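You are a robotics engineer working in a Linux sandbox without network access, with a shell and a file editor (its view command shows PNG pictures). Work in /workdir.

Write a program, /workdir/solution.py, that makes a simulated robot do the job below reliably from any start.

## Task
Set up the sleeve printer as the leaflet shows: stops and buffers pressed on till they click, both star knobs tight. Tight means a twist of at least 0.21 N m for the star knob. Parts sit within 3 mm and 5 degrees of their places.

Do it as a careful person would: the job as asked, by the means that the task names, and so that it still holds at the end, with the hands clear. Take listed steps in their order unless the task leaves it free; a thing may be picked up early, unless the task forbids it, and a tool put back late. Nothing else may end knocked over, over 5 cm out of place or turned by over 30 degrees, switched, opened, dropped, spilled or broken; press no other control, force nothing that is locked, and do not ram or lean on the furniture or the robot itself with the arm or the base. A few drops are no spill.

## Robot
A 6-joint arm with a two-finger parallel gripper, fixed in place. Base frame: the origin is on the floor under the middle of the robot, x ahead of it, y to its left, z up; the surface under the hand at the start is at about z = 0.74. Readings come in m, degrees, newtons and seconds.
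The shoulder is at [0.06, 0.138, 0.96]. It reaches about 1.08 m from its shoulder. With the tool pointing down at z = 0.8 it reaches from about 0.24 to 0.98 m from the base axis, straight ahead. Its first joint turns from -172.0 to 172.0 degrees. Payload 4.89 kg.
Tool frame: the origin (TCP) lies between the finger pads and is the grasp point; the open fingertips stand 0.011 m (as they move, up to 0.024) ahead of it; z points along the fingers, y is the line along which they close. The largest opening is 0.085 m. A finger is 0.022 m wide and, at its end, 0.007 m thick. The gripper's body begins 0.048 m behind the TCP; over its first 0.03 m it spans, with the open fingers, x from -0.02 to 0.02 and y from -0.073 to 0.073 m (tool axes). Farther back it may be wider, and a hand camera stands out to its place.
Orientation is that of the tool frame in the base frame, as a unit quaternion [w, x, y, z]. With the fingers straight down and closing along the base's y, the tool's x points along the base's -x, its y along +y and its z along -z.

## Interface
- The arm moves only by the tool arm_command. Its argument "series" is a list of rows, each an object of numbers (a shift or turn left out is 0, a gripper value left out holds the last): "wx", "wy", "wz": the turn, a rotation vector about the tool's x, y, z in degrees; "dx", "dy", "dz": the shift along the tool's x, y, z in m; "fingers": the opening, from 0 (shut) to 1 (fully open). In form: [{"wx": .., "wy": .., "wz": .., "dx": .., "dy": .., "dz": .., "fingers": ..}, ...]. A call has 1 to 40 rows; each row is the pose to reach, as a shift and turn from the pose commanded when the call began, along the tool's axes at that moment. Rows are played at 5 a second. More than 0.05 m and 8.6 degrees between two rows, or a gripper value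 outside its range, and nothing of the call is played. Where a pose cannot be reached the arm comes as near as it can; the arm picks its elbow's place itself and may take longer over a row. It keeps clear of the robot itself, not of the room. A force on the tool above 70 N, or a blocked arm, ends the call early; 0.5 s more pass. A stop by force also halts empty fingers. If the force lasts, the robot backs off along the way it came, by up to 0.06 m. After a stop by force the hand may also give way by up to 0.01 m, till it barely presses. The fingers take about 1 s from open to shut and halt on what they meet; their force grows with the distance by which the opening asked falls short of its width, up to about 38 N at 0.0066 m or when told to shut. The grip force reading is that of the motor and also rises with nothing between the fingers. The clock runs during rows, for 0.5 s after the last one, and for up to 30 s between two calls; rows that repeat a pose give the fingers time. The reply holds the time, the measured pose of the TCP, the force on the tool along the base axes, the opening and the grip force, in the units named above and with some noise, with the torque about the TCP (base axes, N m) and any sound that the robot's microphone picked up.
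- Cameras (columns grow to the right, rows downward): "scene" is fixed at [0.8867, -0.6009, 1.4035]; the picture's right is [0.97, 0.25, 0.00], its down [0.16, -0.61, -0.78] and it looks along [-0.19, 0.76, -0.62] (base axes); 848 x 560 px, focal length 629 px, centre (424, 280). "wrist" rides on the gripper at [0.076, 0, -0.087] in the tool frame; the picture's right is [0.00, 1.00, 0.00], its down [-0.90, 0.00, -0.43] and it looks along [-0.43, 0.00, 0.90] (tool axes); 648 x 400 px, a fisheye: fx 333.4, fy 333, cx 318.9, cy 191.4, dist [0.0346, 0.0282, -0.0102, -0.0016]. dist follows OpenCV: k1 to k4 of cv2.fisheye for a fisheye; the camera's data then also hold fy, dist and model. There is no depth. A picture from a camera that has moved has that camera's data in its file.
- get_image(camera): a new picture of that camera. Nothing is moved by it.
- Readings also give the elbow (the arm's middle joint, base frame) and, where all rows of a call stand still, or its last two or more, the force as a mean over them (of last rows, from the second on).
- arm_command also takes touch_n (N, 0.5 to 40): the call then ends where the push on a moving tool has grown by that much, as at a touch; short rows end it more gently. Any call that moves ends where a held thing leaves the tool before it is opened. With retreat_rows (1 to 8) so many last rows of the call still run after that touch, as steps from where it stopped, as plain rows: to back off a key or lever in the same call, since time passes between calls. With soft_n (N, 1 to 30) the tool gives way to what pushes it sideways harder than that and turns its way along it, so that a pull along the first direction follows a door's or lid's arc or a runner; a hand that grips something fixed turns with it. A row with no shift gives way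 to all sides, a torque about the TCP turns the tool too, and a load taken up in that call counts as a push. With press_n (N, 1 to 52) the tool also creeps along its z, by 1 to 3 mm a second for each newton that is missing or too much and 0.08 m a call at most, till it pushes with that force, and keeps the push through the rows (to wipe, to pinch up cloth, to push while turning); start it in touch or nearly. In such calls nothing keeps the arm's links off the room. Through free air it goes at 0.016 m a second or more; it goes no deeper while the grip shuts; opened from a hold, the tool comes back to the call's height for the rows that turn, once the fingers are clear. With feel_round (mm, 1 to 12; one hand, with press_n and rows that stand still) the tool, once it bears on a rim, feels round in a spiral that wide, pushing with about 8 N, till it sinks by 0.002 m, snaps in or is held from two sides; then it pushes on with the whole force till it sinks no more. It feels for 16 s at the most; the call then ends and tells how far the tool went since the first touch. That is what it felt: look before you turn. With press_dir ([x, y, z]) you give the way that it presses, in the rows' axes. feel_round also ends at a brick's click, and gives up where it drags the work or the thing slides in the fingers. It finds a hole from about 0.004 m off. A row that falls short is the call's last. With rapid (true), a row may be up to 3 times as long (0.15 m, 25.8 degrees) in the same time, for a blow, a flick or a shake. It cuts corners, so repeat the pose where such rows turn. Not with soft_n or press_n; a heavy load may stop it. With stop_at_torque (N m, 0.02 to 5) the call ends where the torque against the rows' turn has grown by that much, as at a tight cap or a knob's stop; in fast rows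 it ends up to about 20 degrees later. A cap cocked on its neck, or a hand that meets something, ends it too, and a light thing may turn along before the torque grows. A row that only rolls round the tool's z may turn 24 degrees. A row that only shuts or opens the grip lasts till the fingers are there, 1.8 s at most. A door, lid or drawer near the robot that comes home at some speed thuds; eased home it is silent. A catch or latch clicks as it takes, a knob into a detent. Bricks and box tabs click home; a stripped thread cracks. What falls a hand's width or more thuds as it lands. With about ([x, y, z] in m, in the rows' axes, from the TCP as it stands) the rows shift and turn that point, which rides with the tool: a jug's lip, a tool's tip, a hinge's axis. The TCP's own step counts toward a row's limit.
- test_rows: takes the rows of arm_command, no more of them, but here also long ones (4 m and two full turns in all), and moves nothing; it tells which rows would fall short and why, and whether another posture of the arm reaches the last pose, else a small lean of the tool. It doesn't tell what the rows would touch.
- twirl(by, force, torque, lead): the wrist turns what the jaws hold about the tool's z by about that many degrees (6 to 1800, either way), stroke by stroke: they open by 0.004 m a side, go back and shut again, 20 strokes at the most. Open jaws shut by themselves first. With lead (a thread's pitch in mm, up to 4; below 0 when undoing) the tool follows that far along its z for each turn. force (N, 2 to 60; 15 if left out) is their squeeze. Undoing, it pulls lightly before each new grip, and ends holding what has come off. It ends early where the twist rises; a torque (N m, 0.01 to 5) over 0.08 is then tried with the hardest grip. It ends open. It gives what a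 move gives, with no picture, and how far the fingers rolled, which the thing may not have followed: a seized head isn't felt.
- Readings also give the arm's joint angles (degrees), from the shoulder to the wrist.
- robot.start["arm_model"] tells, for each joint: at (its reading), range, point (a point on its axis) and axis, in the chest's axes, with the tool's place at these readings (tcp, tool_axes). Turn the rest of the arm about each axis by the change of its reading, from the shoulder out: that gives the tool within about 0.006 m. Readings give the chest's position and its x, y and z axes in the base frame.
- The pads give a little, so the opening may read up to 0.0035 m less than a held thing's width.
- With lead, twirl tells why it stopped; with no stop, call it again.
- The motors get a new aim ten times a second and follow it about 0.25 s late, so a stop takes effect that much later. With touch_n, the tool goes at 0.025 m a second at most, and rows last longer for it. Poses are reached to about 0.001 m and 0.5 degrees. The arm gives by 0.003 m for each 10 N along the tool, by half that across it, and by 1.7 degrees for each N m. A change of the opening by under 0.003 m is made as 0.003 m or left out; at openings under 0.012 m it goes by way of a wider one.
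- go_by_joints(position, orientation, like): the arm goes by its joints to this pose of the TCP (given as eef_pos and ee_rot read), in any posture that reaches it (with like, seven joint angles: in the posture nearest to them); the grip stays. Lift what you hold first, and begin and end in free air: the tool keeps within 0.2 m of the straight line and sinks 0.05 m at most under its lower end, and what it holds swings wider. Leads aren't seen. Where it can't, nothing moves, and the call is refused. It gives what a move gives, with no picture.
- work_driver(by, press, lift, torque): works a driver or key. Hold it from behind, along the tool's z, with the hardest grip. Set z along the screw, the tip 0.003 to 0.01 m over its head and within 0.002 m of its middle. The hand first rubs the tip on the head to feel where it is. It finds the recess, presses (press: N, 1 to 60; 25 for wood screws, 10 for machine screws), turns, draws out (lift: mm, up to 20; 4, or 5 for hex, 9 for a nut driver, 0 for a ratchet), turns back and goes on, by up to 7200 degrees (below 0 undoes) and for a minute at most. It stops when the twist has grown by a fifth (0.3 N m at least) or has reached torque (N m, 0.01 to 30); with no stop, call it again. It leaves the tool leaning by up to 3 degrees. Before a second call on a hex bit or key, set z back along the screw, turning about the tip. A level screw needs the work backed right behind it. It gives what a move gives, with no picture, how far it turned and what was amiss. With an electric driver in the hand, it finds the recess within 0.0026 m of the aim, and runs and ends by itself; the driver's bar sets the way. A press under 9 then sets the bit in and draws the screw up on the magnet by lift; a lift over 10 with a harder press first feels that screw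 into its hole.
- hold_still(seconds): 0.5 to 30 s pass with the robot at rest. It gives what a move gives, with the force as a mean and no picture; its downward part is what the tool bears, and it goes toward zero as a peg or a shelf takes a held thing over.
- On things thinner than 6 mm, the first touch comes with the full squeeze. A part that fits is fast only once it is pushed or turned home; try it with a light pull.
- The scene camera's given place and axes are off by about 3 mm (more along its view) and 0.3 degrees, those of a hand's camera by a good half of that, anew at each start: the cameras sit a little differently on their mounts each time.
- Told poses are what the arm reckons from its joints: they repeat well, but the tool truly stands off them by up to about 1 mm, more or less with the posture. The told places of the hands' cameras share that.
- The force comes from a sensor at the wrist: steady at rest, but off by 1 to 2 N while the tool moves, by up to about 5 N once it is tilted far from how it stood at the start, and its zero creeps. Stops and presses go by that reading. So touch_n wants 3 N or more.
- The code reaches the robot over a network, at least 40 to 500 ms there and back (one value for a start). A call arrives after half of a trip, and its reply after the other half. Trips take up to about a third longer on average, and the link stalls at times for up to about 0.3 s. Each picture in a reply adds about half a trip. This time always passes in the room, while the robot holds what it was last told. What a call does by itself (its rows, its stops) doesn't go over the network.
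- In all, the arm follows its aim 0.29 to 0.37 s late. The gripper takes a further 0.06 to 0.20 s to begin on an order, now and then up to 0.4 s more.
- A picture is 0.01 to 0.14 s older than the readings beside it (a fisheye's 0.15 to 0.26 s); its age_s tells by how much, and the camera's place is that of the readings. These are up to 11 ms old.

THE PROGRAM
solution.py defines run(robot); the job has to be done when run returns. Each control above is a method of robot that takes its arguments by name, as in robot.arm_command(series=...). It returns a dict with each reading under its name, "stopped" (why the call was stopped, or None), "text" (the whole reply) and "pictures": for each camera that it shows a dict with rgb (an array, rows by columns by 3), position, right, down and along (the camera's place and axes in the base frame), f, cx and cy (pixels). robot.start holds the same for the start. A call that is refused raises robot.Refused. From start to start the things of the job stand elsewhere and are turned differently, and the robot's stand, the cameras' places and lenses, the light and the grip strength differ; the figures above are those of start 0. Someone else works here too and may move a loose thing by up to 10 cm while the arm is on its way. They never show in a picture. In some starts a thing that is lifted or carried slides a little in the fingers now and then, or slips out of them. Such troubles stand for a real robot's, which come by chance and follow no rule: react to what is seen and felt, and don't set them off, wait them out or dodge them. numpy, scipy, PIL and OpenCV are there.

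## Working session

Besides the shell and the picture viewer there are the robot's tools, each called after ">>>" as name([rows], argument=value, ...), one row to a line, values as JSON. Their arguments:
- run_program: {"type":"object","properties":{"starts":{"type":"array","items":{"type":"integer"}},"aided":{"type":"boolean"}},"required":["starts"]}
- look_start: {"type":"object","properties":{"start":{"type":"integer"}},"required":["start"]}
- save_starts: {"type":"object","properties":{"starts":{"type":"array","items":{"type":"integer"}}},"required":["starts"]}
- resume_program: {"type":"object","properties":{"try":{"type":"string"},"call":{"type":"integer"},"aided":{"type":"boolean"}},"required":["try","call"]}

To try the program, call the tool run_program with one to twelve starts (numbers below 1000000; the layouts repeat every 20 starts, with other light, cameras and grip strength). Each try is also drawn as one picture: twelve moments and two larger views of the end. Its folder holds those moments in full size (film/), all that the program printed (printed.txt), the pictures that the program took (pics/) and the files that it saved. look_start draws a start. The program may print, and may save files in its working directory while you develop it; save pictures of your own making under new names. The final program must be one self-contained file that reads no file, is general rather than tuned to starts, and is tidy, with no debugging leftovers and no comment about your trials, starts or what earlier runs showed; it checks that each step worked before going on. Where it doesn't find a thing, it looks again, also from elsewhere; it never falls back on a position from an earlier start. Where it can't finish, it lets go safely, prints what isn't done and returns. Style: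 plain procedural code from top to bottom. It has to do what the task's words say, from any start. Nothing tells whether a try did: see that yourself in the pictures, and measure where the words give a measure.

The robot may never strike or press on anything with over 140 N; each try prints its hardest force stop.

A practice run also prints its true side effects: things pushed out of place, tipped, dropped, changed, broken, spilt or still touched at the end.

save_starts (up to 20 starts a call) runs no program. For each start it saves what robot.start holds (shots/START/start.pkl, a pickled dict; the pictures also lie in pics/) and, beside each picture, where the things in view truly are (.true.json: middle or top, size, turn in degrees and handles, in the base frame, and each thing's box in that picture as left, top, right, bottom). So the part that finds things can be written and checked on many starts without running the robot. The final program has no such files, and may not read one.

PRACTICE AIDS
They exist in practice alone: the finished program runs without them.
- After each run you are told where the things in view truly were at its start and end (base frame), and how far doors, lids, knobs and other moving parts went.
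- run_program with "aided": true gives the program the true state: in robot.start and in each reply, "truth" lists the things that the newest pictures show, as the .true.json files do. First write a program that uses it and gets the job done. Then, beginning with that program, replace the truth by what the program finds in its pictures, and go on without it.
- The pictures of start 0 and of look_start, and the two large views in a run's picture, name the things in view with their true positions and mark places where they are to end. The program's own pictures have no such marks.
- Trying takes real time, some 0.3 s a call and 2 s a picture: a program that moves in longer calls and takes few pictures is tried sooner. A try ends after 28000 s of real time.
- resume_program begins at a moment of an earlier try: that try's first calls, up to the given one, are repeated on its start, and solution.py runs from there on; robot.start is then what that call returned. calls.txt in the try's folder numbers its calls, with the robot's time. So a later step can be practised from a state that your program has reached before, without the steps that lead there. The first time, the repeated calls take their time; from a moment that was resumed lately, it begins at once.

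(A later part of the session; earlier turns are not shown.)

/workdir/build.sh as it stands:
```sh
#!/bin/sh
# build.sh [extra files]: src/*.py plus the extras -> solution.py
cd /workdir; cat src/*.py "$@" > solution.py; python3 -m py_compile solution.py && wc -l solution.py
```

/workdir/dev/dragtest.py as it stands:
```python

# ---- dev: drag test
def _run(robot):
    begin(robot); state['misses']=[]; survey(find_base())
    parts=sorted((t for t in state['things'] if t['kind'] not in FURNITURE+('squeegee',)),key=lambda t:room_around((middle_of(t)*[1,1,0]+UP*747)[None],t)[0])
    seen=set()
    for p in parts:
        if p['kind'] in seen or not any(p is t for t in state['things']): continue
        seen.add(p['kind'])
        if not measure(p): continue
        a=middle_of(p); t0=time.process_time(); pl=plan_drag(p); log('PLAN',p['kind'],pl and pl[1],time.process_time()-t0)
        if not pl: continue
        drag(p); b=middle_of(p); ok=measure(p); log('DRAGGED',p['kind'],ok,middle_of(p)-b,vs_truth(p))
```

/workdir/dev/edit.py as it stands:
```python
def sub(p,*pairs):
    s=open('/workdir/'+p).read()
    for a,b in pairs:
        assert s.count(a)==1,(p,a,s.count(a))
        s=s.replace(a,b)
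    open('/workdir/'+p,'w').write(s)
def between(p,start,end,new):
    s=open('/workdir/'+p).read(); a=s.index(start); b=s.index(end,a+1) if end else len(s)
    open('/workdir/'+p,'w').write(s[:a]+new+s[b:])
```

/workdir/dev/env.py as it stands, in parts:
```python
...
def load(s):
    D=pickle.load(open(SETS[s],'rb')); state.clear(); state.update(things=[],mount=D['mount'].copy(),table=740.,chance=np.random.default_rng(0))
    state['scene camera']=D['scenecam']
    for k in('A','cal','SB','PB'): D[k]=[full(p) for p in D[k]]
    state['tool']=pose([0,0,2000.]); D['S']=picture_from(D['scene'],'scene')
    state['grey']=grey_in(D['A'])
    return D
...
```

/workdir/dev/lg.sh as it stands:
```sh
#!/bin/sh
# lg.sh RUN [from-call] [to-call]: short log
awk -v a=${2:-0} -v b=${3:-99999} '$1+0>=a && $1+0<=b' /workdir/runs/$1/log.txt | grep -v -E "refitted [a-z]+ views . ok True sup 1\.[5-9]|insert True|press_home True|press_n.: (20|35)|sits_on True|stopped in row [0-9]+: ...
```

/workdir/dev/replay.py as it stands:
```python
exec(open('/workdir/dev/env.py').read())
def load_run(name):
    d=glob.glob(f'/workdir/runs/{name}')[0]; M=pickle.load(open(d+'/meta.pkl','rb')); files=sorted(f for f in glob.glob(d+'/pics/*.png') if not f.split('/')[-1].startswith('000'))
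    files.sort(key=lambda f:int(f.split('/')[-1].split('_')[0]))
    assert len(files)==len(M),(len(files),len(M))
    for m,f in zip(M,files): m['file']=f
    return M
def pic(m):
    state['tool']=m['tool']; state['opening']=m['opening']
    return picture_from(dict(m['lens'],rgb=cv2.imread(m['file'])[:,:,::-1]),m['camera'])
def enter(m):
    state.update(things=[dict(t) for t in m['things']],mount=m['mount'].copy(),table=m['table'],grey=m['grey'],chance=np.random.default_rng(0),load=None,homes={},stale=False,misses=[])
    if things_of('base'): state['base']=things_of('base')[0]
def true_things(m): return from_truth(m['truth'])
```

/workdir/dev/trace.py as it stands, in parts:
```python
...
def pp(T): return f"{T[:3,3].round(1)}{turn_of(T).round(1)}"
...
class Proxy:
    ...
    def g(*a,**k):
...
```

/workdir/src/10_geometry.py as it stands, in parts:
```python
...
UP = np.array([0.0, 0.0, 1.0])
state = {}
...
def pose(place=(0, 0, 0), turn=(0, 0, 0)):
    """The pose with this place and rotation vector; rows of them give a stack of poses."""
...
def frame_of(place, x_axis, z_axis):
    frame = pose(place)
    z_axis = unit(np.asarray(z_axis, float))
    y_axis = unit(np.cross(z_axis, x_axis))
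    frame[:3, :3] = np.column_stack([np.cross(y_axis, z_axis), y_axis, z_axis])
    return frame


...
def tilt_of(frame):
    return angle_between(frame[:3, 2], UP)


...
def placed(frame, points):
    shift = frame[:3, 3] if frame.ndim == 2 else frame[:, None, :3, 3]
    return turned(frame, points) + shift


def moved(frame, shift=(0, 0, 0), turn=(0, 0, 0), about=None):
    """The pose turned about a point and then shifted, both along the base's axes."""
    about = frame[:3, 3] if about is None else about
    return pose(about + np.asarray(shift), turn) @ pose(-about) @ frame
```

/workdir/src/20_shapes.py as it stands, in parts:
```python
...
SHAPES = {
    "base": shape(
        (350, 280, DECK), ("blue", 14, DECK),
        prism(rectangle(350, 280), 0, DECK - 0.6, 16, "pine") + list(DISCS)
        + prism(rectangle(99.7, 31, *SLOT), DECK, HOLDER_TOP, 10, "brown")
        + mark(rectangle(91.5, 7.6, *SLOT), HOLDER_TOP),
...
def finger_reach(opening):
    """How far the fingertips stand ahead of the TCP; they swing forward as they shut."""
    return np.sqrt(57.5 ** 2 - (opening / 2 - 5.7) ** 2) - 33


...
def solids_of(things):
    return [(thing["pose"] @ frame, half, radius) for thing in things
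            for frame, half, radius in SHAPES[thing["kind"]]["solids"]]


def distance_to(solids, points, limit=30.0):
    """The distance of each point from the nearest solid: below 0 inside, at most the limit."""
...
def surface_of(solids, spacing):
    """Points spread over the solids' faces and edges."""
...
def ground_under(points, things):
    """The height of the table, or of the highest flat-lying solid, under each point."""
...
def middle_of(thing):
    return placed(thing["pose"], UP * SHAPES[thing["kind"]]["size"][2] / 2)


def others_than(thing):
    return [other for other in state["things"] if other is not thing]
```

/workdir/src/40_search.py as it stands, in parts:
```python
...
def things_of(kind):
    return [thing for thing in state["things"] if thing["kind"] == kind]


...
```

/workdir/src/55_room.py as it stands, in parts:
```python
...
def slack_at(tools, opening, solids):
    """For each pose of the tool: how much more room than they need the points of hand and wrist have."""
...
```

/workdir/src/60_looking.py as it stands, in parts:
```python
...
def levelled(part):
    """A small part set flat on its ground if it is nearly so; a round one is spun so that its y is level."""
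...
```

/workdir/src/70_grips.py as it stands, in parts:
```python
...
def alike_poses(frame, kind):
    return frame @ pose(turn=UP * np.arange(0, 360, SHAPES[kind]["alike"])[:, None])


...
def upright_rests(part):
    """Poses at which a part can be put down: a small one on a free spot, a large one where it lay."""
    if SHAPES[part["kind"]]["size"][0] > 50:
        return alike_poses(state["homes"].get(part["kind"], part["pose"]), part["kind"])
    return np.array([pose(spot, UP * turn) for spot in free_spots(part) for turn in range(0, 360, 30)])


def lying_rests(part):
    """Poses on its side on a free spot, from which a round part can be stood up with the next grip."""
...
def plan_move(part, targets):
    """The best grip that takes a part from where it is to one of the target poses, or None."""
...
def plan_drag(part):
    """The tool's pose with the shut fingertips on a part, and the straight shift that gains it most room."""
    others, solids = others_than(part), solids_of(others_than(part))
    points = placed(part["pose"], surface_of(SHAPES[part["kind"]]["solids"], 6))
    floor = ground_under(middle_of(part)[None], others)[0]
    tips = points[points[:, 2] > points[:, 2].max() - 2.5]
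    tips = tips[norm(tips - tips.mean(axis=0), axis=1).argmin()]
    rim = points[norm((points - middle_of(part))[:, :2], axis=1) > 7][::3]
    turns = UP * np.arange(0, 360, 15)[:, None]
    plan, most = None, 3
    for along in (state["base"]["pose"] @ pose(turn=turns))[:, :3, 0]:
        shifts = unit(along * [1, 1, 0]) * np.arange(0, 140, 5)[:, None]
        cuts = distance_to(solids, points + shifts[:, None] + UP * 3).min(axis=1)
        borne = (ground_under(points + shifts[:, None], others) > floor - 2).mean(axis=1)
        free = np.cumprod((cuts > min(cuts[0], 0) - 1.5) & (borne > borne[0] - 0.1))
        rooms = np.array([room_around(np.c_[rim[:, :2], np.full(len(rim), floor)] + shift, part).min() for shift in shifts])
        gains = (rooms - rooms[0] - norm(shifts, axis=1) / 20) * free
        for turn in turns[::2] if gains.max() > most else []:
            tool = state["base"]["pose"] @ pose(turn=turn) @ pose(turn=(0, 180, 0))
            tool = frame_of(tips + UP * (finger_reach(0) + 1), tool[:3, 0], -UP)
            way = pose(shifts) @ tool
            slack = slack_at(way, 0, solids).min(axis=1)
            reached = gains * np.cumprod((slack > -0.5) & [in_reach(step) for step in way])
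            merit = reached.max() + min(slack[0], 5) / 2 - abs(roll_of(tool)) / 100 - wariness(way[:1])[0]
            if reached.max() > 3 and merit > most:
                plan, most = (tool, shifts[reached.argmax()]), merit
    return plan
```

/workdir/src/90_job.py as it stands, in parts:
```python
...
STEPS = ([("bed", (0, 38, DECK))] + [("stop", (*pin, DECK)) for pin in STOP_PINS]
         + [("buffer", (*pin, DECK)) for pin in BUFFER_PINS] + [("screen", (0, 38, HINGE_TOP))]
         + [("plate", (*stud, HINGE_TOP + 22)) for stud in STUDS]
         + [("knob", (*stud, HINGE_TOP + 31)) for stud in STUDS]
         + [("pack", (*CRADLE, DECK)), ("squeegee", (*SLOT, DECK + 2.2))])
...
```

```bash
cd /workdir && cat > /tmp/a.py <<'E'
exec(open('/workdir/dev/replay.py').read())
M=load_run('016_start52'); m=[m for m in M if m['label'].startswith('measure')][-1]
enter(m); p=min(state['things'],key=lambda t:norm(middle_of(t)-[763,11,776])); B=state['base']['pose']
for t in state['things']:
    if t['kind'] in('bed','stop'): print(t['kind'],pp(inv(B)@t['pose']))
solids=solids_of(others_than(p)); points = placed(p["pose"], surface_of(SHAPES["stop"]["solids"], 6))
for sg in(-1,1):
    shifts=B[:3,0]*sg*np.arange(0,140,10)[:,None]
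    print(distance_to(solids, points + shifts[:, None] + UP * 3).min(axis=1).round(1))
    tool=frame_of(placed(p['pose'],UP*19)+UP*(finger_reach(0)+1),B[:3,0],-UP)
    print(slack_at(pose(shifts)@tool,0,solids).min(axis=1).round(1))
E
python3 /tmp/a.py
```

```text
bed [ 0.79 37.49 26.5 ] [  -0.21    0.26 -179.98]
stop [-141.24   38.02   28.4 ] [-0.18  0.13  0.99]
stop [129.77 267.48   4.39] [   0.8    -1.78 -173.21]
stop [-67.68  77.01  26.49] [  0.18   0.28 174.82]
[-0.8 -0.8 -0.8 -0.8 -0.8  1.   2.1  2.1  2.1  2.1  2.1  2.1  3.9 13.9]
[-2.  -4.  -4.1 -0.6 -4.5 -0.6  2.7  3.2  6.4 14.8 14.8 14.8 14.8 14.8]
[-0.8 -0.8 -0.8 -0.8 -0.8 -0.8 -0.8 -0.8 -0.8 -0.8 -0.8 -0.8 -0.8 -0.8]
[-2.  -0.6 -0.6 -0.6 -0.6 -0.6 -0.6 -0.6 -0.6 -0.6 -0.6 -0.6 -0.6 -0.6]
```

```bash
cd /workdir && python3 - <<'E'
exec(open('/workdir/dev/edit.py').read())
sub('src/70_grips.py',("gains = (rooms - rooms[0] - norm(shifts, axis=1) / 20) * free","gains = (np.minimum(rooms, 35) - rooms[0] - norm(shifts, axis=1) / 15) * free"))
E
./build.sh dev/trace.py dev/dragtest.py
```

```text
1540 solution.py
```

>>> run_program(starts=[24,11,38], aided=true)

```text
start 24: the program ran to its end; ended at 430 s after 195 calls; force stops 0; side effects: none; picture: runs/017_start24/film.png
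truly, at the start (base frame, m): printer base middle [0.675, 0.145, 0.765], turned -45.0 degrees; printing bed middle [0.535, 0.336, 0.755], turned 47.0 degrees; orange screen middle [0.385, 0.508, 0.757], turned 106.0 degrees; clamp plate middle [0.885, 0.045, 0.75], turned 119.0 degrees; clamp plate middle [0.922, -0.099, 0.75], turned -82.0 degrees; small squeegee middle [0.958, 0.039, 0.788], turned -45.0 degrees; blank sleeve pack middle [0.96, -0.161, 0.756], turned 45.0 degrees; register stop middle [1.018, -0.016, 0.755], turned -30.0 degrees; register stop middle [0.839, -0.187, 0.755], turned -16.0 degrees; register stop middle [0.865, -0.143, 0.755], turned 12.0 degrees; rubber buffer middle [0.775, -0.18, 0.75], turned -126.0 degrees; rubber buffer middle [0.815, -0.117, 0.756], turned 48.0 degrees; star knob middle [0.751, -0.117, 0.758], turned 35.0 degrees; star knob middle [0.924, -0.012, 0.758], turned -70.0 degrees; screen board middle [0.467, 0.398, 0.743], turned -43.0 degrees; hinge plate middle [0.755, 0.225, 0.787], turned to -0.0 degrees (shut 0.0, open 100.0)
truly, at the end (base frame, m): printer base middle [0.675, 0.145, 0.765], turned -45.0 degrees; printing bed middle [0.543, 0.347, 0.755], turned 47.0 degrees; orange screen middle [0.385, 0.508, 0.757], turned 106.0 degrees; clamp plate middle [0.853, -0.01, 0.75], turned 119.0 degrees; clamp plate middle [0.922, -0.099, 0.75], turned -81.0 degrees; small squeegee middle [0.958, 0.039, 0.788], turned -45.0 degrees; blank sleeve pack middle [0.96, -0.161, 0.756], turned 45.0 degrees; register stop middle [1.018, -0.016, 0.755], turned -30.0 degrees; register stop middle [0.839, -0.187, 0.755], turned -16.0 degrees; register stop middle [0.865, -0.143, 0.755], turned 13.0 degrees; rubber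 buffer middle [0.775, -0.18, 0.75], turned -126.0 degrees; rubber buffer middle [0.815, -0.117, 0.756], turned 48.0 degrees; star knob middle [0.751, -0.117, 0.758], turned 35.0 degrees; star knob middle [0.922, -0.016, 0.758], turned -70.0 degrees; screen board middle [0.467, 0.398, 0.743], turned -43.0 degrees; hinge plate middle [0.755, 0.225, 0.787], turned to -0.0 degrees (shut 0.0, open 100.0)
truly, parts that move: hinge plate turns from 0 (shut) to 100 (open) degrees: -0 at the start, -0 to -0 on the way, -0 at the end

start 11: the program ran to its end; ended at 698 s after 271 calls; force stops 0; side effects: none; picture: runs/017_start11/film.png
truly, at the start (base frame, m): printer base middle [0.64, 0.18, 0.765], turned -45.0 degrees; printing bed middle [0.478, 0.425, 0.755], turned 40.0 degrees; orange screen middle [0.298, 0.465, 0.757], turned -145.0 degrees; clamp plate middle [0.793, -0.011, 0.75], turned 31.0 degrees; clamp plate middle [0.88, -0.068, 0.75], turned 127.0 degrees; small squeegee middle [0.923, 0.074, 0.788], turned -45.0 degrees; blank sleeve pack middle [1.02, 0.009, 0.756], turned 55.0 degrees; register stop middle [0.786, -0.203, 0.749], turned -61.0 degrees; register stop middle [0.833, -0.089, 0.755], turned 33.0 degrees; register stop middle [0.862, -0.114, 0.755], turned 119.0 degrees; rubber buffer middle [0.673, -0.054, 0.749], turned -139.0 degrees; rubber buffer middle [0.781, -0.15, 0.756], turned -148.0 degrees; star knob middle [0.825, 0.1, 0.754], turned 48.0 degrees; star knob middle [0.88, 0.008, 0.758], turned 48.0 degrees
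truly, at the end (base frame, m): printer base middle [0.64, 0.18, 0.765], turned -45.0 degrees; printing bed middle [0.482, 0.422, 0.755], turned 40.0 degrees; orange screen middle [0.298, 0.466, 0.757], turned -144.0 degrees; clamp plate middle [0.793, -0.011, 0.75], turned 31.0 degrees; clamp plate middle [0.884, -0.068, 0.75], turned 127.0 degrees; small squeegee middle [0.923, 0.074, 0.788], turned -45.0 degrees; blank sleeve pack middle [1.02, 0.009, 0.756], turned 55.0 degrees; register stop middle [0.786, -0.203, 0.749], turned -61.0 degrees; register stop middle [0.833, -0.089, 0.755], turned 33.0 degrees; register stop middle [0.885, -0.138, 0.755], turned 119.0 degrees; rubber buffer middle [0.781, -0.15, 0.756], turned -148.0 degrees; star knob middle [0.906, 0.18, 0.754], turned 48.0 degrees; star knob middle [0.88, 0.008, 0.758], turned 48.0 degrees; press parts board middle [0.877, -0.05, 0.754], turned -45.0 degrees; hinge plate middle [0.72, 0.26, 0.787], turned to -0.0 degrees (shut 0.0, open 100.0)
truly, parts that move: hinge plate turns from 0 (shut) to 100 (open) degrees: -0 at the start, -0 to -0 on the way, -0 at the end

start 38: the program ran to its end; ended at 718 s after 271 calls; force stops 0; side effects: none; picture: runs/017_start38/film.png
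truly, at the start (base frame, m): printer base middle [0.569, 0.18, 0.765], turned -45.0 degrees; printing bed middle [0.396, 0.386, 0.755], turned 44.0 degrees; orange screen middle [0.352, 0.545, 0.757], turned -125.0 degrees; clamp plate middle [0.738, 0.002, 0.75], turned -45.0 degrees; clamp plate middle [0.832, -0.057, 0.75], turned 62.0 degrees; small squeegee middle [0.852, 0.074, 0.788], turned -45.0 degrees; blank sleeve pack middle [0.945, -0.091, 0.755], turned 42.0 degrees; register stop middle [0.615, -0.074, 0.755], turned -145.0 degrees; register stop middle [0.688, -0.108, 0.755], turned 135.0 degrees; register stop middle [0.775, -0.054, 0.755], turned -72.0 degrees; rubber buffer middle [0.689, -0.032, 0.756], turned 135.0 degrees; rubber buffer middle [0.783, -0.095, 0.756], turned 31.0 degrees; star knob middle [0.677, -0.152, 0.752], turned 127.0 degrees; star knob middle [0.719, -0.071, 0.758], turned -50.0 degrees
truly, at the end (base frame, m): printer base middle [0.569, 0.18, 0.765], turned -45.0 degrees; printing bed middle [0.414, 0.37, 0.755], turned 41.0 degrees; orange screen middle [0.352, 0.545, 0.757], turned -125.0 degrees; clamp plate middle [0.849, -0.062, 0.75], turned 62.0 degrees; small squeegee middle [0.852, 0.074, 0.788], turned -45.0 degrees; blank sleeve pack middle [0.994, -0.14, 0.75], turned 37.0 degrees; register stop middle [0.735, -0.155, 0.755], turned 135.0 degrees; register stop middle [0.775, -0.054, 0.755], turned -72.0 degrees; rubber buffer middle [0.8, -0.108, 0.755], turned 50.0 degrees; star knob middle [0.638, -0.174, 0.752], turned 127.0 degrees; star knob middle [0.719, -0.072, 0.758], turned -50.0 degrees; press parts board middle [0.806, -0.05, 0.754], turned -45.0 degrees
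truly, parts that move: hinge plate turns from 0 (shut) to 100 (open) degrees: -0 at the start, -0 to -0 on the way, -0 at the end
```

```bash
cd /workdir && for s in 24 11 38; do grep -E "PLAN|DRAGGED|press_n" runs/017_start$s/log.txt | sed -E 's/ +/ /g' | cut -c1-190; done
```

```text
 66 146 PLAN stop None 1.2855167640000005
 81 177 PLAN plate [-32.5 -56.3 0. ] 0.642321238000001
 87 198 > arm_command {'press_n': 6} z 0.7797 F [-0.5, 3.0, 7.5] T [-0.04, -0.07, -0.02] w 0.0 
 103 230 DRAGGED plate True [ 0.3 0.6 -0.3] err [ 0.6 -0.7 0.8] yaw 0.1 tilt 0.0/0
 117 254 PLAN knob [-1.3 -4.8 0. ] 0.6102233539999986
 122 270 > arm_command {'press_n': 6} z 0.7948 F [0.1, 2.0, 5.8] T [0.0, -0.09, 0.0] w 0.0 
 137 297 DRAGGED knob True [-0.4 0.8 -0.1] err [ 0.9 -0.6 0.7] yaw -0.5 tilt 0.0/0
 151 322 PLAN buffer None 0.4749414329999979
 161 343 PLAN pack None 1.7625893869999985
 171 368 PLAN screen None 1.8703427100000027
 179 387 PLAN bed [ 7.5 13. -0. ] 1.1938672180000012
 184 405 > arm_command {'press_n': 6} z 0.7884 F [-0.9, -2.7, 4.4] T [0.03, -0.02, -0.03] w 0.0 
 195 430 DRAGGED bed True [ 0.5 -1.6 -0.5] err [ 0.8 -0.2 0.7] yaw 0.4 tilt 0.5/0
 66 164 PLAN knob [81.4 81.2 -0. ] 0.6751731899999989
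 72 191 > arm_command {'press_n': 6} z 0.7922 F [-0.5, -1.6, 7.0] T [-0.02, 0.1, -0.01] w 0.0 
 88 226 DRAGGED knob True [-0.7 -1.1 -0.4] err [-0.5 0. -0.1] yaw 1.3 tilt 91.1/90
 116 300 PLAN buffer [-43.3 -25. 0. ] 0.7786037189999995
 121 319 > arm_command {'press_n': 6} z 0.7637 F [-0.6, 1.0, 5.4] T [-0.06, 0.12, 0.02] w 0.0 
 137 355 DRAGGED buffer False [0. 0. 0.] err [-37.2 -19. -0.7] tilt 88.4/90
 151 385 PLAN stop [ 24.7 -24.8 -0. ] 0.5244274510000011
 157 407 > arm_command {'press_n': 6} z 0.7885 F [-1.3, 1.8, 6.6] T [0.01, 0.09, 0.0] w 0.0 
 173 443 DRAGGED stop True [-1.6 0.6 0.2] err [ 0.1 0.2 -0.1] tilt 0.0/0
 187 472 PLAN plate [ 5. -0. -0.] 0.5831489740000002
 193 493 > arm_command {'press_n': 6} z 0.7786 F [-2.3, -0.7, 6.1] T [-0.01, 0.09, -0.01] w 0.0 
 209 529 DRAGGED plate True [-0.8 -0.3 -0.1] err [-0.3 -0.2 -0.2] yaw -0.0 tilt 0.0/0
 219 556 PLAN screen [ 5. 8.7 -0. ] 2.022122410999998
 224 577 > arm_command {'press_n': 6} z 0.7914 F [-2.0, -3.3, 6.0] T [-0.08, 0.06, -0.01] w 0.0 
 235 604 DRAGGED screen True [-5. -8. 0.] err [ 0.3 -0.4 -0.8] yaw -0.5 tilt 0.2/0
 243 623 PLAN bed [ 3.5 -3.5 -0. ] 1.0756712109999995
 248 642 > arm_command {'press_n': 6} z 0.7875 F [-1.6, 1.7, 5.1] T [-0.03, 0.04, 0.01] w 0.0 
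 259 670 DRAGGED bed True [0.2 0.6 0. ] err [-0.6 0.3 -0.6] yaw 0.0 tilt 0.3/0
 271 697 PLAN pack None 0.7844047819999957
 66 166 PLAN stop [ 49.5 -49.5 -0. ] 0.6036544429999999
 72 190 > arm_command {'press_n': 6} z 0.7884 F [-1.2, 1.5, 5.9] T [0.03, 0.11, 0.02] w 0.0 
 88 226 DRAGGED stop True [-2.4 2.5 0.1] err [-0.4 0.2 0.2] tilt 0.0/0
 102 256 PLAN buffer [ 21.2 -21.2 -0. ] 0.5735018909999994
 108 278 > arm_command {'press_n': 6} z 0.7913 F [1.7, -0.3, 4.6] T [-0.04, 0.0, 0.02] w 0.0 
 137 357 DRAGGED buffer True [-4.2 8.7 -1.3] err [-0.6 0.3 -0.6] tilt 89.4/88
 152 393 PLAN knob [-39. -22.5 0. ] 0.7745428479999994
 158 416 > arm_command {'press_n': 6} z 0.7876 F [1.9, 1.1, 4.7] T [-0.02, 0.01, -0.02] w 0.0 
 174 453 DRAGGED knob True [0.7 0. 0.5] err [-0. -0.1 -0.3] yaw 0.3 tilt 0.0/0
 188 483 PLAN plate [19.3 -5.2 -0. ] 0.6431418419999986
 194 505 > arm_command {'press_n': 6} z 0.7784 F [-2.7, 0.1, 7.2] T [0.04, 0.13, 0.0] w 0.0 
 210 541 DRAGGED plate True [-1.8 0.2 0. ] err [-0.8 0.5 -0.1] yaw 0.0 tilt 0.0/0
 220 568 PLAN bed [ 17.7 -17.7 -0. ] 1.1483554699999985
 225 588 > arm_command {'press_n': 6} z 0.7874 F [-1.6, 2.8, 6.9] T [-0.08, 0.16, -0.03] w 0.0 
 236 617 DRAGGED bed True [ 0.4 1. -0.4] err [-1. -0.5 -0.7] yaw -0.6 tilt 0.1/0
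 244 636 PLAN screen None 1.863296695999999
 254 666 PLAN pack [ 42.4 -42.4 -0. ] 0.8749350759999999
 260 689 > arm_command {'press_n': 6} z 0.7836 F [-1.3, 1.5, 4.5] T [0.03, -0.02, 0.01] w 0.0 
 271 717 DRAGGED pack True [ 5.8 -6.4 -5.2] err [-0.6 0.5 -0.5] yaw -0.2 tilt 0.3/0
```

```bash
cd /workdir
cat > dev/t19.py <<'E'
exec(open('/workdir/dev/replay.py').read())
L=pickle.load(open('/workdir/dev/layouts.pkl','rb')); g=np.random.default_rng(int(sys.argv[1])); n=0
while n<int(sys.argv[2]):
    s=int(g.integers(20)); enter(L[s]); kind=['stop','buffer','plate','knob'][g.integers(4)]; B=state['base']['pose']
    for k,place in STEPS:
        if k==kind: break
        p=next(t for t in things_of(k) if 'seat' not in t); p.update(pose=B@pose(place),seat=1)
    part=things_of(kind)[0]; seat=B@pose(place); size=SHAPES[kind]['size']
    c=placed(things_of('board')[0]['pose'],g.uniform(-1,1,3)*[145,175,0]); c[2]=ground_under(c[None],things_of('board'))[0]
    lying=kind!='plate' and g.random()<.3
    part['pose']=pose(c+UP*size[0]/2,UP*g.uniform(0,360))@pose(turn=(90,0,0))@pose(-UP*size[2]/2) if lying else pose(c,UP*g.uniform(0,360))
    pts=placed(part['pose'],surface_of(SHAPES[kind]['solids'],4))
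    if distance_to(solids_of(others_than(part)),pts+UP*1.5).min()<.5: continue
    gap=distance_to([x for x in solids_of(others_than(part)) if x[0][2,3]+np.abs(x[0][2,:3])@x[1]>752],pts).min()
    if gap<3 or gap>29: continue
    n+=1; hist=[]; start=placed(inv(things_of('board')[0]['pose']),c).round()
    for i in range(7):
        plan=tilt_of(part['pose'])<25 and plan_move(part,alike_poses(seat,kind)); how='seat'
        if not plan: plan=plan_move(part,upright_rests(part)); how='stage'
        if not plan: plan=plan_move(part,lying_rests(part)); how='lay'
        if not plan:
            d=plan_drag(part); hist.append('drag' if d else 'STUCK')
            if not d: break
            part['pose']=moved(part['pose'],d[1]); continue
        hist.append(how); part['pose']=levelled(dict(part,pose=plan['target']))
        if how=='seat': break
    print(s,kind,'lying' if lying else 'up',start,f'gap {gap:.0f}',' '.join(hist),flush=True)
E
nohup python3 dev/t19.py 1 300 > /tmp/fz1 2>&1 &
cd /workdir && ./build.sh dev/trace.py
```

```text
1527 solution.py
```

>>> run_program(starts=[51,53,58,44,43,59,42,54,47,49], aided=true)

```text
start 51: the program ran to its end; ended at 2638 s after 1011 calls; force stops 0; side effects: none; picture: runs/018_start51/film.png
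truly, at the start (base frame, m): printer base middle [0.64, 0.18, 0.765], turned -45.0 degrees; printing bed middle [0.478, 0.425, 0.755], turned 40.0 degrees; orange screen middle [0.298, 0.465, 0.757], turned -145.0 degrees; clamp plate middle [0.793, -0.011, 0.75], turned 31.0 degrees; clamp plate middle [0.88, -0.068, 0.75], turned 127.0 degrees; small squeegee middle [0.923, 0.074, 0.788], turned -45.0 degrees; blank sleeve pack middle [1.02, 0.009, 0.756], turned 55.0 degrees; register stop middle [0.786, -0.203, 0.749], turned -61.0 degrees; register stop middle [0.833, -0.089, 0.755], turned 33.0 degrees; register stop middle [0.862, -0.114, 0.755], turned 119.0 degrees; rubber buffer middle [0.673, -0.054, 0.749], turned -139.0 degrees; rubber buffer middle [0.781, -0.15, 0.756], turned -148.0 degrees; star knob middle [0.825, 0.1, 0.754], turned 48.0 degrees; star knob middle [0.88, 0.008, 0.758], turned 48.0 degrees; screen board middle [0.38, 0.454, 0.743], turned -44.0 degrees
truly, at the end (base frame, m): printer base middle [0.64, 0.18, 0.765], turned -45.0 degrees; orange screen middle [0.667, 0.208, 0.798], turned -45.0 degrees; clamp plate middle [0.648, 0.315, 0.814], turned -45.0 degrees; clamp plate middle [0.775, 0.188, 0.814], turned 133.0 degrees; small squeegee middle [0.657, 0.03, 0.809], turned -44.0 degrees; blank sleeve pack middle [0.537, 0.15, 0.777], turned -45.0 degrees; rubber buffer middle [0.711, 0.074, 0.777], turned -136.0 degrees; rubber buffer middle [0.534, 0.251, 0.777], turned -105.0 degrees; star knob middle [0.775, 0.188, 0.83], turned 55.0 degrees; star knob middle [0.647, 0.315, 0.83], turned -3.0 degrees; press parts board middle [0.877, -0.049, 0.754], turned -45.0 degrees
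truly, parts that move: hinge plate turns from 0 (shut) to 100 (open) degrees: -0 at the start, -0 to -0 on the way, -0 at the end
The printer is set up.

start 53: the program ran to its end; ended at 1995 s after 732 calls; force stops 0; side effects: none; picture: runs/018_start53/film.png
truly, at the start (base frame, m): printer base middle [0.605, 0.216, 0.765], turned -45.0 degrees; printing bed middle [0.435, 0.383, 0.755], turned 45.0 degrees; orange screen middle [0.314, 0.576, 0.757], turned 157.0 degrees; clamp plate middle [0.793, 0.022, 0.75], turned 48.0 degrees; clamp plate middle [0.849, -0.021, 0.75], turned -26.0 degrees; small squeegee middle [0.887, 0.11, 0.788], turned -45.0 degrees; blank sleeve pack middle [0.948, -0.038, 0.756], turned -142.0 degrees; register stop middle [0.661, -0.04, 0.755], turned -166.0 degrees; register stop middle [0.784, -0.035, 0.755], turned -134.0 degrees; register stop middle [0.728, -0.079, 0.755], turned 69.0 degrees; rubber buffer middle [0.965, 0.074, 0.756], turned -108.0 degrees; rubber buffer middle [0.82, -0.059, 0.756], turned 126.0 degrees; star knob middle [0.817, 0.081, 0.758], turned 135.0 degrees; star knob middle [0.905, 0.033, 0.758], turned 23.0 degrees; press parts board middle [0.841, -0.014, 0.754], turned -45.0 degrees
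truly, at the end (base frame, m): printer base middle [0.604, 0.216, 0.765], turned -45.0 degrees; orange screen middle [0.631, 0.242, 0.798], turned -45.0 degrees; clamp plate middle [0.612, 0.35, 0.814], turned -45.0 degrees; clamp plate middle [0.739, 0.222, 0.814], turned -45.0 degrees; small squeegee middle [0.623, 0.064, 0.809], turned -45.0 degrees; blank sleeve pack middle [0.501, 0.186, 0.777], turned 135.0 degrees; rubber buffer middle [0.676, 0.11, 0.777], turned -102.0 degrees; rubber buffer middle [0.499, 0.287, 0.777], turned 152.0 degrees; star knob middle [0.612, 0.35, 0.83], turned 115.0 degrees; star knob middle [0.739, 0.223, 0.83], turned -66.0 degrees; press parts board middle [0.841, -0.014, 0.754], turned -45.0 degrees
truly, parts that move: hinge plate turns from 0 (shut) to 100 (open) degrees: -0 at the start, -0 to -0 on the way, -0 at the end
The printer is set up.

start 58: the program ran to its end; ended at 2556 s after 962 calls; force stops 0; side effects: none; picture: runs/018_start58/film.png
truly, at the start (base frame, m): printer base middle [0.569, 0.18, 0.765], turned -45.0 degrees; printing bed middle [0.396, 0.386, 0.755], turned 44.0 degrees; orange screen middle [0.352, 0.545, 0.757], turned -125.0 degrees; clamp plate middle [0.738, 0.002, 0.75], turned -45.0 degrees; clamp plate middle [0.832, -0.057, 0.75], turned 62.0 degrees; small squeegee middle [0.852, 0.074, 0.788], turned -45.0 degrees; blank sleeve pack middle [0.945, -0.091, 0.755], turned 42.0 degrees; register stop middle [0.615, -0.074, 0.755], turned -145.0 degrees; register stop middle [0.688, -0.108, 0.755], turned 135.0 degrees; register stop middle [0.775, -0.054, 0.755], turned -72.0 degrees; rubber buffer middle [0.689, -0.032, 0.756], turned 135.0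 degrees; rubber buffer middle [0.783, -0.095, 0.756], turned 31.0 degrees; star knob middle [0.677, -0.152, 0.752], turned 127.0 degrees; star knob middle [0.719, -0.071, 0.758], turned -50.0 degrees; screen board middle [0.331, 0.452, 0.743], turned -46.0 degrees; hinge plate middle [0.649, 0.26, 0.787], turned to -0.0 degrees (shut 0.0, open 100.0)
truly, at the end (base frame, m): printer base middle [0.568, 0.181, 0.765], turned -45.0 degrees; orange screen middle [0.597, 0.208, 0.798], turned -45.0 degrees; clamp plate middle [0.577, 0.315, 0.814], turned -45.0 degrees; clamp plate middle [0.704, 0.188, 0.814], turned -45.0 degrees; small squeegee middle [0.587, 0.03, 0.809], turned -45.0 degrees; blank sleeve pack middle [0.467, 0.15, 0.777], turned -45.0 degrees; star knob middle [0.703, 0.188, 0.83], turned 173.0 degrees; star knob middle [0.576, 0.315, 0.83], turned -66.0 degrees; press parts board middle [0.806, -0.05, 0.754], turned -45.0 degrees; hinge plate middle [0.648, 0.261, 0.787], turned to -0.0 degrees (shut 0.0, open 100.0)
truly, parts that move: hinge plate turns from 0 (shut) to 100 (open) degrees: -0 at the start, -0 to -0 on the way, -0 at the end
The printer is set up.

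start 44: the program ran to its end; ended at 2010 s after 755 calls; force stops 0; side effects: none; picture: runs/018_start44/film.png
truly, at the start (base frame, m): printer base middle [0.675, 0.145, 0.765], turned -45.0 degrees; printing bed middle [0.535, 0.336, 0.755], turned 47.0 degrees; orange screen middle [0.385, 0.508, 0.757], turned 106.0 degrees; clamp plate middle [0.885, 0.045, 0.75], turned 119.0 degrees; clamp plate middle [0.922, -0.099, 0.75], turned -82.0 degrees; small squeegee middle [0.958, 0.039, 0.788], turned -45.0 degrees; blank sleeve pack middle [0.96, -0.161, 0.756], turned 45.0 degrees; register stop middle [1.018, -0.016, 0.755], turned -30.0 degrees; register stop middle [0.839, -0.187, 0.755], turned -16.0 degrees; register stop middle [0.865, -0.143, 0.755], turned 12.0 degrees; rubber buffer middle [0.775, -0.18, 0.75], turned -126.0 degrees; rubber buffer middle [0.815, -0.117, 0.756], turned 48.0 degrees; star knob middle [0.751, -0.117, 0.758], turned 35.0 degrees; star knob middle [0.924, -0.012, 0.758], turned -70.0 degrees
truly, at the end (base frame, m): printer base middle [0.675, 0.145, 0.765], turned -45.0 degrees; orange screen middle [0.702, 0.173, 0.798], turned -45.0 degrees; clamp plate middle [0.683, 0.28, 0.814], turned 135.0 degrees; clamp plate middle [0.81, 0.153, 0.814], turned -45.0 degrees; small squeegee middle [0.694, -0.007, 0.809], turned -45.0 degrees; blank sleeve pack middle [0.572, 0.115, 0.777], turned -45.0 degrees; star knob middle [0.81, 0.152, 0.83], turned 54.0 degrees; star knob middle [0.683, 0.28, 0.83], turned -124.0 degrees; press parts board middle [0.912, -0.085, 0.754], turned -45.0 degrees; hinge plate middle [0.755, 0.225, 0.787], turned to -0.0 degrees (shut 0.0, open 100.0)
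truly, parts that move: hinge plate turns from 0 (shut) to 100 (open) degrees: -0 at the start, -0 to -0 on the way, -0 at the end
The printer is set up.

start 43: the program ran to its end; ended at 573 s after 224 calls; force stops 0; side effects: none; picture: runs/018_start43/film.png
truly, at the start (base frame, m): printer base middle [0.569, 0.11, 0.765], turned -45.0 degrees; printing bed middle [0.428, 0.311, 0.755], turned 49.0 degrees; orange screen middle [0.245, 0.416, 0.757], turned 84.0 degrees; clamp plate middle [0.733, -0.084, 0.75], turned -47.0 degrees; clamp plate middle [0.788, -0.142, 0.75], turned -47.0 degrees; small squeegee middle [0.85, -0.015, 0.788], turned -47.0 degrees; blank sleeve pack middle [0.833, -0.253, 0.756], turned -143.0 degrees; register stop middle [0.651, -0.116, 0.755], turned -74.0 degrees; register stop middle [0.712, -0.17, 0.755], turned -93.0 degrees; register stop middle [0.794, -0.096, 0.755], turned 119.0 degrees; rubber buffer middle [0.945, -0.091, 0.756], turned -180.0 degrees; rubber buffer middle [0.838, -0.164, 0.756], turned 136.0 degrees; star knob middle [0.773, -0.022, 0.758], turned -160.0 degrees; star knob middle [0.882, -0.089, 0.758], turned -154.0 degrees; hinge plate middle [0.649, 0.189, 0.787], turned to -0.0 degrees (shut 0.0, open 100.0); printer leaflet middle [0.757, 0.391, 0.873], turned -48.0 degrees
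truly, at the end (base frame, m): printer base middle [0.568, 0.11, 0.765], turned -45.0 degrees; printing bed middle [0.599, 0.143, 0.786], turned -45.0 degrees; orange screen middle [0.245, 0.416, 0.757], turned 84.0 degrees; clamp plate middle [0.733, -0.084, 0.75], turned -47.0 degrees; clamp plate middle [0.788, -0.142, 0.75], turned -47.0 degrees; small squeegee middle [0.85, -0.015, 0.788], turned -47.0 degrees; blank sleeve pack middle [0.833, -0.253, 0.756], turned -143.0 degrees; register stop middle [0.651, -0.116, 0.755], turned -74.0 degrees; register stop middle [0.712, -0.17, 0.755], turned -93.0 degrees; register stop middle [0.794, -0.096, 0.755], turned 119.0 degrees; rubber buffer middle [0.945, -0.091, 0.756], turned -180.0 degrees; rubber buffer middle [0.838, -0.164, 0.756], turned 136.0 degrees; star knob middle [0.773, -0.022, 0.758], turned -160.0 degrees; star knob middle [0.882, -0.089, 0.758], turned -154.0 degrees; hinge plate middle [0.648, 0.19, 0.787], turned to -0.0 degrees (shut 0.0, open 100.0); printer leaflet middle [0.757, 0.391, 0.873], turned -48.0 degrees
truly, parts that move: hinge plate turns from 0 (shut) to 100 (open) degrees: -0 at the start, -0 to -0 on the way, -0 at the end
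Stopped because the bed would not go on. Not done: bed, stop, stop, stop, buffer, buffer, screen, plate, plate, knob, knob, pack, squeegee

start 59: the program ran to its end; ended at 1898 s after 651 calls; force stops 0; side effects: none; picture: runs/018_start59/film.png
truly, at the start (base frame, m): printer base middle [0.64, 0.039, 0.765], turned -45.0 degrees; printing bed middle [0.485, 0.208, 0.755], turned -133.0 degrees; orange screen middle [0.375, 0.321, 0.757], turned 48.0 degrees; clamp plate middle [0.786, -0.12, 0.75], turned 172.0 degrees; clamp plate middle [0.829, -0.17, 0.75], turned 85.0 degrees; small squeegee middle [0.923, -0.067, 0.788], turned -45.0 degrees; blank sleeve pack middle [0.925, -0.267, 0.756], turned 45.0 degrees; register stop middle [0.799, -0.313, 0.755], turned -171.0 degrees; register stop middle [0.759, -0.25, 0.755], turned 135.0 degrees; register stop middle [0.847, -0.273, 0.755], turned 19.0 degrees; rubber buffer middle [0.673, -0.231, 0.75], turned 162.0 degrees; rubber buffer middle [0.923, -0.191, 0.756], turned 160.0 degrees; star knob middle [0.996, -0.105, 0.758], turned 44.0 degrees; star knob middle [0.799, -0.226, 0.758], turned 42.0 degrees
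truly, at the end (base frame, m): printer base middle [0.64, 0.039, 0.765], turned -45.0 degrees; orange screen middle [0.667, 0.067, 0.798], turned -45.0 degrees; clamp plate middle [0.647, 0.173, 0.814], turned 135.0 degrees; clamp plate middle [0.774, 0.046, 0.814], turned 135.0 degrees; small squeegee middle [0.659, -0.113, 0.809], turned -45.0 degrees; blank sleeve pack middle [0.536, 0.009, 0.777], turned -45.0 degrees; star knob middle [0.775, 0.046, 0.83], turned 56.0 degrees; star knob middle [0.647, 0.174, 0.83], turned 55.0 degrees; press parts board middle [0.877, -0.191, 0.754], turned -45.0 degrees; hinge plate middle [0.72, 0.119, 0.787], turned to -0.0 degrees (shut 0.0, open 100.0)
truly, parts that move: hinge plate turns from 0 (shut) to 100 (open) degrees: -0 at the start, -0 to -0 on the way, -0 at the end
The printer is set up.

start 42: the program ran to its end; ended at 2406 s after 917 calls; force stops 0; side effects: none; picture: runs/018_start42/film.png
truly, at the start (base frame, m): printer base middle [0.64, 0.039, 0.765], turned -45.0 degrees; printing bed middle [0.457, 0.244, 0.755], turned 33.0 degrees; orange screen middle [0.336, 0.396, 0.757], turned -136.0 degrees; clamp plate middle [0.816, -0.152, 0.75], turned -43.0 degrees; clamp plate middle [0.874, -0.207, 0.75], turned -43.0 degrees; small squeegee middle [0.928, -0.077, 0.788], turned -43.0 degrees; blank sleeve pack middle [1.008, -0.244, 0.756], turned 18.0 degrees; register stop middle [0.744, -0.236, 0.755], turned -32.0 degrees; register stop middle [0.945, -0.162, 0.755], turned -46.0 degrees; register stop middle [0.798, -0.297, 0.755], turned 127.0 degrees; rubber buffer middle [0.796, -0.187, 0.756], turned -176.0 degrees; rubber buffer middle [0.842,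 -0.275, 0.756], turned 107.0 degrees; star knob middle [0.855, -0.119, 0.758], turned 92.0 degrees; star knob middle [0.891, -0.156, 0.758], turned 143.0 degrees; hinge plate middle [0.72, 0.119, 0.787], turned to -0.0 degrees (shut 0.0, open 100.0); press parts board middle [0.886, -0.202, 0.754], turned -43.0 degrees
truly, at the end (base frame, m): printer base middle [0.64, 0.039, 0.765], turned -45.0 degrees; orange screen middle [0.667, 0.066, 0.798], turned -45.0 degrees; clamp plate middle [0.647, 0.174, 0.814], turned -45.0 degrees; clamp plate middle [0.773, 0.046, 0.814], turned 135.0 degrees; small squeegee middle [0.659, -0.112, 0.809], turned -45.0 degrees; blank sleeve pack middle [0.537, 0.009, 0.777], turned -45.0 degrees; star knob middle [0.774, 0.046, 0.83], turned 56.0 degrees; star knob middle [0.647, 0.174, 0.83], turned 116.0 degrees; hinge plate middle [0.72, 0.119, 0.787], turned to -0.0 degrees (shut 0.0, open 100.0); press parts board middle [0.886, -0.202, 0.754], turned -43.0 degrees
truly, parts that move: hinge plate turns from 0 (shut) to 100 (open) degrees: -0 at the start, -0 to -0 on the way, -0 at the end
The printer is set up.

start 54: the program ran to its end; ended at 1988 s after 764 calls; force stops 0; side effects: none; picture: runs/018_start54/film.png
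truly, at the start (base frame, m): printer base middle [0.675, 0.216, 0.765], turned -45.0 degrees; printing bed middle [0.498, 0.393, 0.755], turned 51.0 degrees; orange screen middle [0.38, 0.558, 0.757], turned 21.0 degrees; clamp plate middle [0.87, 0.028, 0.75], turned 119.0 degrees; clamp plate middle [0.882, -0.061, 0.75], turned 47.0 degrees; small squeegee middle [0.958, 0.11, 0.788], turned -45.0 degrees; blank sleeve pack middle [0.938, -0.176, 0.755], turned 83.0 degrees; register stop middle [0.746, -0.063, 0.755], turned 40.0 degrees; register stop middle [0.846, -0.034, 0.755], turned 145.0 degrees; register stop middle [0.972, -0.012, 0.755], turned 141.0 degrees; rubber buffer middle [1.04, 0.05, 0.756], turned -106.0 degrees; rubber buffer middle [0.832, -0.121, 0.756], turned 172.0 degrees; star knob middle [0.874, 0.115, 0.758], turned 72.0 degrees; star knob middle [0.8, -0.05, 0.758], turned 141.0 degrees; hinge plate middle [0.755, 0.296, 0.787], turned to -0.0 degrees (shut 0.0, open 100.0)
truly, at the end (base frame, m): printer base middle [0.675, 0.216, 0.765], turned -45.0 degrees; printing bed middle [0.702, 0.243, 0.776], turned 135.0 degrees; orange screen middle [0.703, 0.243, 0.798], turned -45.0 degrees; clamp plate middle [0.683, 0.351, 0.814], turned 135.0 degrees; clamp plate middle [0.81, 0.223, 0.814], turned -45.0 degrees; small squeegee middle [0.693, 0.065, 0.809], turned -45.0 degrees; blank sleeve pack middle [0.572, 0.186, 0.777], turned 135.0 degrees; star knob middle [0.683, 0.35, 0.83], turned 57.0 degrees; star knob middle [0.81, 0.223, 0.83], turned 175.0 degrees; press parts board middle [0.912, -0.014, 0.754], turned -45.0 degrees; hinge plate middle [0.755, 0.295, 0.787], turned to -0.0 degrees (shut 0.0, open 100.0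)
truly, parts that move: hinge plate turns from 0 (shut) to 100 (open) degrees: -0 at the start, -0 to 0.2 on the way, -0 at the end
The printer is set up.

start 47: the program ran to its end; ended at 1911 s after 674 calls; force stops 0; side effects: none; picture: runs/018_start47/film.png
truly, at the start (base frame, m): printer base middle [0.64, 0.18, 0.765], turned -45.0 degrees; printing bed middle [0.458, 0.393, 0.755], turned 46.0 degrees; orange screen middle [0.36, 0.49, 0.757], turned 46.0 degrees; clamp plate middle [1.015, 0.009, 0.75], turned 83.0 degrees; clamp plate middle [0.829, -0.112, 0.75], turned 168.0 degrees; small squeegee middle [0.923, 0.074, 0.788], turned -45.0 degrees; blank sleeve pack middle [0.925, -0.126, 0.756], turned 45.0 degrees; register stop middle [0.789, -0.204, 0.749], turned 160.0 degrees; register stop middle [0.783, -0.131, 0.755], turned -139.0 degrees; register stop middle [0.868, -0.043, 0.755], turned 48.0 degrees; rubber buffer middle [0.807, 0.016, 0.756], turned 122.0 degrees; rubber buffer middle [0.798, -0.069, 0.756], turned 135.0 degrees; star knob middle [0.851, 0.068, 0.758], turned -101.0 degrees; star knob middle [0.88, 0.016, 0.758], turned 114.0 degrees; hinge plate middle [0.72, 0.26, 0.787], turned to -0.0 degrees (shut 0.0, open 100.0); press parts board middle [0.877, -0.049, 0.754], turned -45.0 degrees
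truly, at the end (base frame, m): printer base middle [0.64, 0.18, 0.765], turned -45.0 degrees; orange screen middle [0.667, 0.207, 0.798], turned -45.0 degrees; clamp plate middle [0.775, 0.188, 0.814], turned 135.0 degrees; clamp plate middle [0.648, 0.314, 0.814], turned 135.0 degrees; small squeegee middle [0.658, 0.029, 0.809], turned -45.0 degrees; blank sleeve pack middle [0.537, 0.151, 0.777], turned -45.0 degrees; rubber buffer middle [0.534, 0.251, 0.777], turned 146.0 degrees; rubber buffer middle [0.711, 0.075, 0.777], turned 157.0 degrees; star knob middle [0.647, 0.315, 0.83], turned -123.0 degrees; star knob middle [0.775, 0.188, 0.83], turned 55.0 degrees; press parts board middle [0.877, -0.049, 0.754], turned -45.0 degrees
truly, parts that move: hinge plate turns from 0 (shut) to 100 (open) degrees: -0 at the start, -0 to -0 on the way, -0 at the end
The printer is set up.

start 49: the program ran to its end; ended at 2367 s after 730 calls; force stops 0; side effects: none; picture: runs/018_start49/film.png
truly, at the start (base frame, m): printer base middle [0.605, 0.145, 0.765], turned -45.0 degrees; printing bed middle [0.413, 0.33, 0.755], turned 43.0 degrees; orange screen middle [0.308, 0.408, 0.757], turned -143.0 degrees; clamp plate middle [0.83, -0.247, 0.75], turned -87.0 degrees; clamp plate middle [0.823, -0.068, 0.75], turned -48.0 degrees; small squeegee middle [0.887, 0.039, 0.788], turned -45.0 degrees; blank sleeve pack middle [0.957, -0.142, 0.756], turned 93.0 degrees; register stop middle [0.762, -0.054, 0.755], turned 99.0 degrees; register stop middle [0.723, -0.144, 0.755], turned 135.0 degrees; register stop middle [0.761, -0.181, 0.755], turned 135.0 degrees; rubber buffer middle [0.677, -0.048, 0.752], turned 25.0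 degrees; rubber buffer middle [0.792, -0.134, 0.756], turned -172.0 degrees; star knob middle [0.795, 0.025, 0.758], turned 163.0 degrees; star knob middle [0.87, -0.042, 0.758], turned 135.0 degrees; hinge plate middle [0.684, 0.225, 0.787], turned to -0.0 degrees (shut 0.0, open 100.0); printer leaflet middle [0.815, 0.393, 0.873], turned -49.0 degrees
truly, at the end (base frame, m): printer base middle [0.604, 0.145, 0.765], turned -45.0 degrees; printing bed middle [0.632, 0.171, 0.776], turned -45.0 degrees; orange screen middle [0.631, 0.173, 0.798], turned -45.0 degrees; clamp plate middle [0.739, 0.152, 0.814], turned -45.0 degrees; clamp plate middle [0.611, 0.28, 0.814], turned -45.0 degrees; small squeegee middle [0.622, -0.006, 0.809], turned -45.0 degrees; blank sleeve pack middle [0.501, 0.116, 0.777], turned 135.0 degrees; rubber buffer middle [0.676, 0.039, 0.777], turned 35.0 degrees; star knob middle [0.612, 0.28, 0.83], turned 175.0 degrees; star knob middle [0.739, 0.152, 0.83], turned 114.0 degrees; hinge plate middle [0.684, 0.225, 0.787], turned to -0.0 degrees (shut 0.0, open 100.0); press parts board middle [0.841, -0.085, 0.754], turned -45.0 degrees
truly, parts that move: hinge plate turns from 0 (shut) to 100 (open) degrees: -0 at the start, -0 to -0 on the way, -0 at the end
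The printer is set up.
```

```bash
cd /workdir
W=210 dev/lg.sh 018_start43 0 400 | head -48; wc -l /tmp/fz1; awk '{s=""; for(i=1;i<=NF;i++) if($i~/^(seat|stage|lay|drag|STUCK)$/) s=s" "$i; c[s]++} END{for(k in c) print c[k],k}' /tmp/fz1 | sort -rn
```

```text
 45 101 calibrate 1.68 8 mount [ 75.5 0.9 -88.3][-20.1 -20.2 88.2] base [569.1 109.7 739.7][ 0. 0.1 -44.9] 
 45 101 calibrate 0.22 17 mount [ 75.1 0.4 -88.7][-20.1 -20. 88.2] base [569.1 109.7 739.7][ -0. 0. -44.9] 
 53 131 survey missing [] (15s)
 62 161 measure bed True [427.8 310.8 755. ] tilt 0.1 err [-0.2 -0.2 0. ] yaw -0.2 tilt 0.1/0 
 62 161 plan_move tip [-48. 0. 3.] w 56 open 68 lean 0/0 roll -28/49 to [-0. 38. 27.4] 
 70 183 pick True w 55.9 F [-0.3, -0.5, -3.1] off [ 0.1 0. -0.3][-0. -0.2 -0. ] first 0.86 
 88 219 settle_at True after 14 
 89 219 SLIDE bed True [ 0.9 -0. 5. ] 5.3 err [0.3 0.1 0.1] yaw -0.2 tilt 5.4/6
 90 222 > arm_command {} z 0.8977 F [0.4, -0.4, 0.7] T [0.04, 0.05, -0.01] w 0.0132 stopped in row 7: the held thing left the tool; the commanded pose is now the measured one
 90 222 travel FAILED goal [561. 171.4 812.3][ 67. 162. -3.] at [561. 172.2 897.7][ -68. -165.5 -0.5] 
 90 222 insert False [ -3.5 0.7 102.2][-0.1 6.1 0.3] 
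 90 222 let_go at [ -19.8 -237.7 123.7][ 5. 4.7 -93.4] F [0.4, -0.4, 0.7]
 92 227 put_down done 
 101 249 refitted bed views 3 ok False sup 0.29 share 0.43 n 447 col 0.03 moved 13.6 
 101 249 measure bed False [427.8 310.8 755. ] tilt 0.1 err [-171.2 167.8 -31. ] yaw -86.2 tilt 0.1/22 
 135 322 survey missing [] (10s)
 143 349 measure bed True [598.8 142.6 785.7] tilt 21.9 err [-0.2 -0.4 -0.3] yaw 0.1 tilt 21.9/22 
 143 349 sits_on False [-2.2 2.9 10.2][-21.9 0.1 0. ] 
 143 349 plan_move none 
 143 349 plan_move none 
 143 349 plan_move none 
 151 370 measure bed True [599. 142.6 786. ] tilt 21.7 err [ 0. -0.4 -0. ] yaw 0.1 tilt 21.7/22 
 151 370 sits_on False [-2.1 3.1 10.5][-21.7 -0. 0.1] 
 151 370 plan_move none 
 151 370 plan_move none 
 151 370 plan_move none 
 159 392 measure bed True [599. 142.5 785.9] tilt 21.9 err [-0. -0.5 -0.1] yaw 0.1 tilt 21.9/22 
 159 392 sits_on False [-2.1 3. 10.5][-21.9 -0.1 0. ] 
 159 392 plan_move none 
 159 392 plan_move none 
 159 392 plan_move none 
 167 413 measure bed True [598.8 142.8 786. ] tilt 21.9 err [-0.2 -0.2 0. ] yaw 0.1 tilt 21.9/22 
 167 413 sits_on False [-2.4 3.1 10.6][-21.9 0. 0. ] 
 167 413 plan_move none 
 167 413 plan_move none 
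 167 413 plan_move none 
 175 435 measure bed True [598.8 142.7 785.9] tilt 21.8 err [-0.2 -0.3 -0.1] yaw 0.1 tilt 21.8/22 
 175 435 sits_on False [-2.3 3. 10.4][-21.8 -0.1 0. ] 
 175 435 plan_move none 
 175 435 plan_move none 
 175 435 plan_move none 
 183 457 measure bed True [598.9 142.6 786. ] tilt 22.0 err [-0.1 -0.4 -0. ] yaw 0.1 tilt 22.0/22 
 183 457 sits_on False [-2.1 3. 10.5][-21.9 -0.1 0.1] 
 183 457 plan_move none 
 183 457 plan_move none 
 183 457 plan_move none 
 191 478 measure bed True [599.1 142.6 785.9] tilt 22.0 err [ 0.1 -0.4 -0.1] yaw 0.1 tilt 22.0/22 
 191 478 sits_on False [-2. 3.1 10.5][-22. -0.1 0. ] 
300 /tmp/fz1
220  seat
47  lay stage seat
21  stage seat
8  STUCK
2  drag lay stage seat
1  drag stage seat
1  drag STUCK
```

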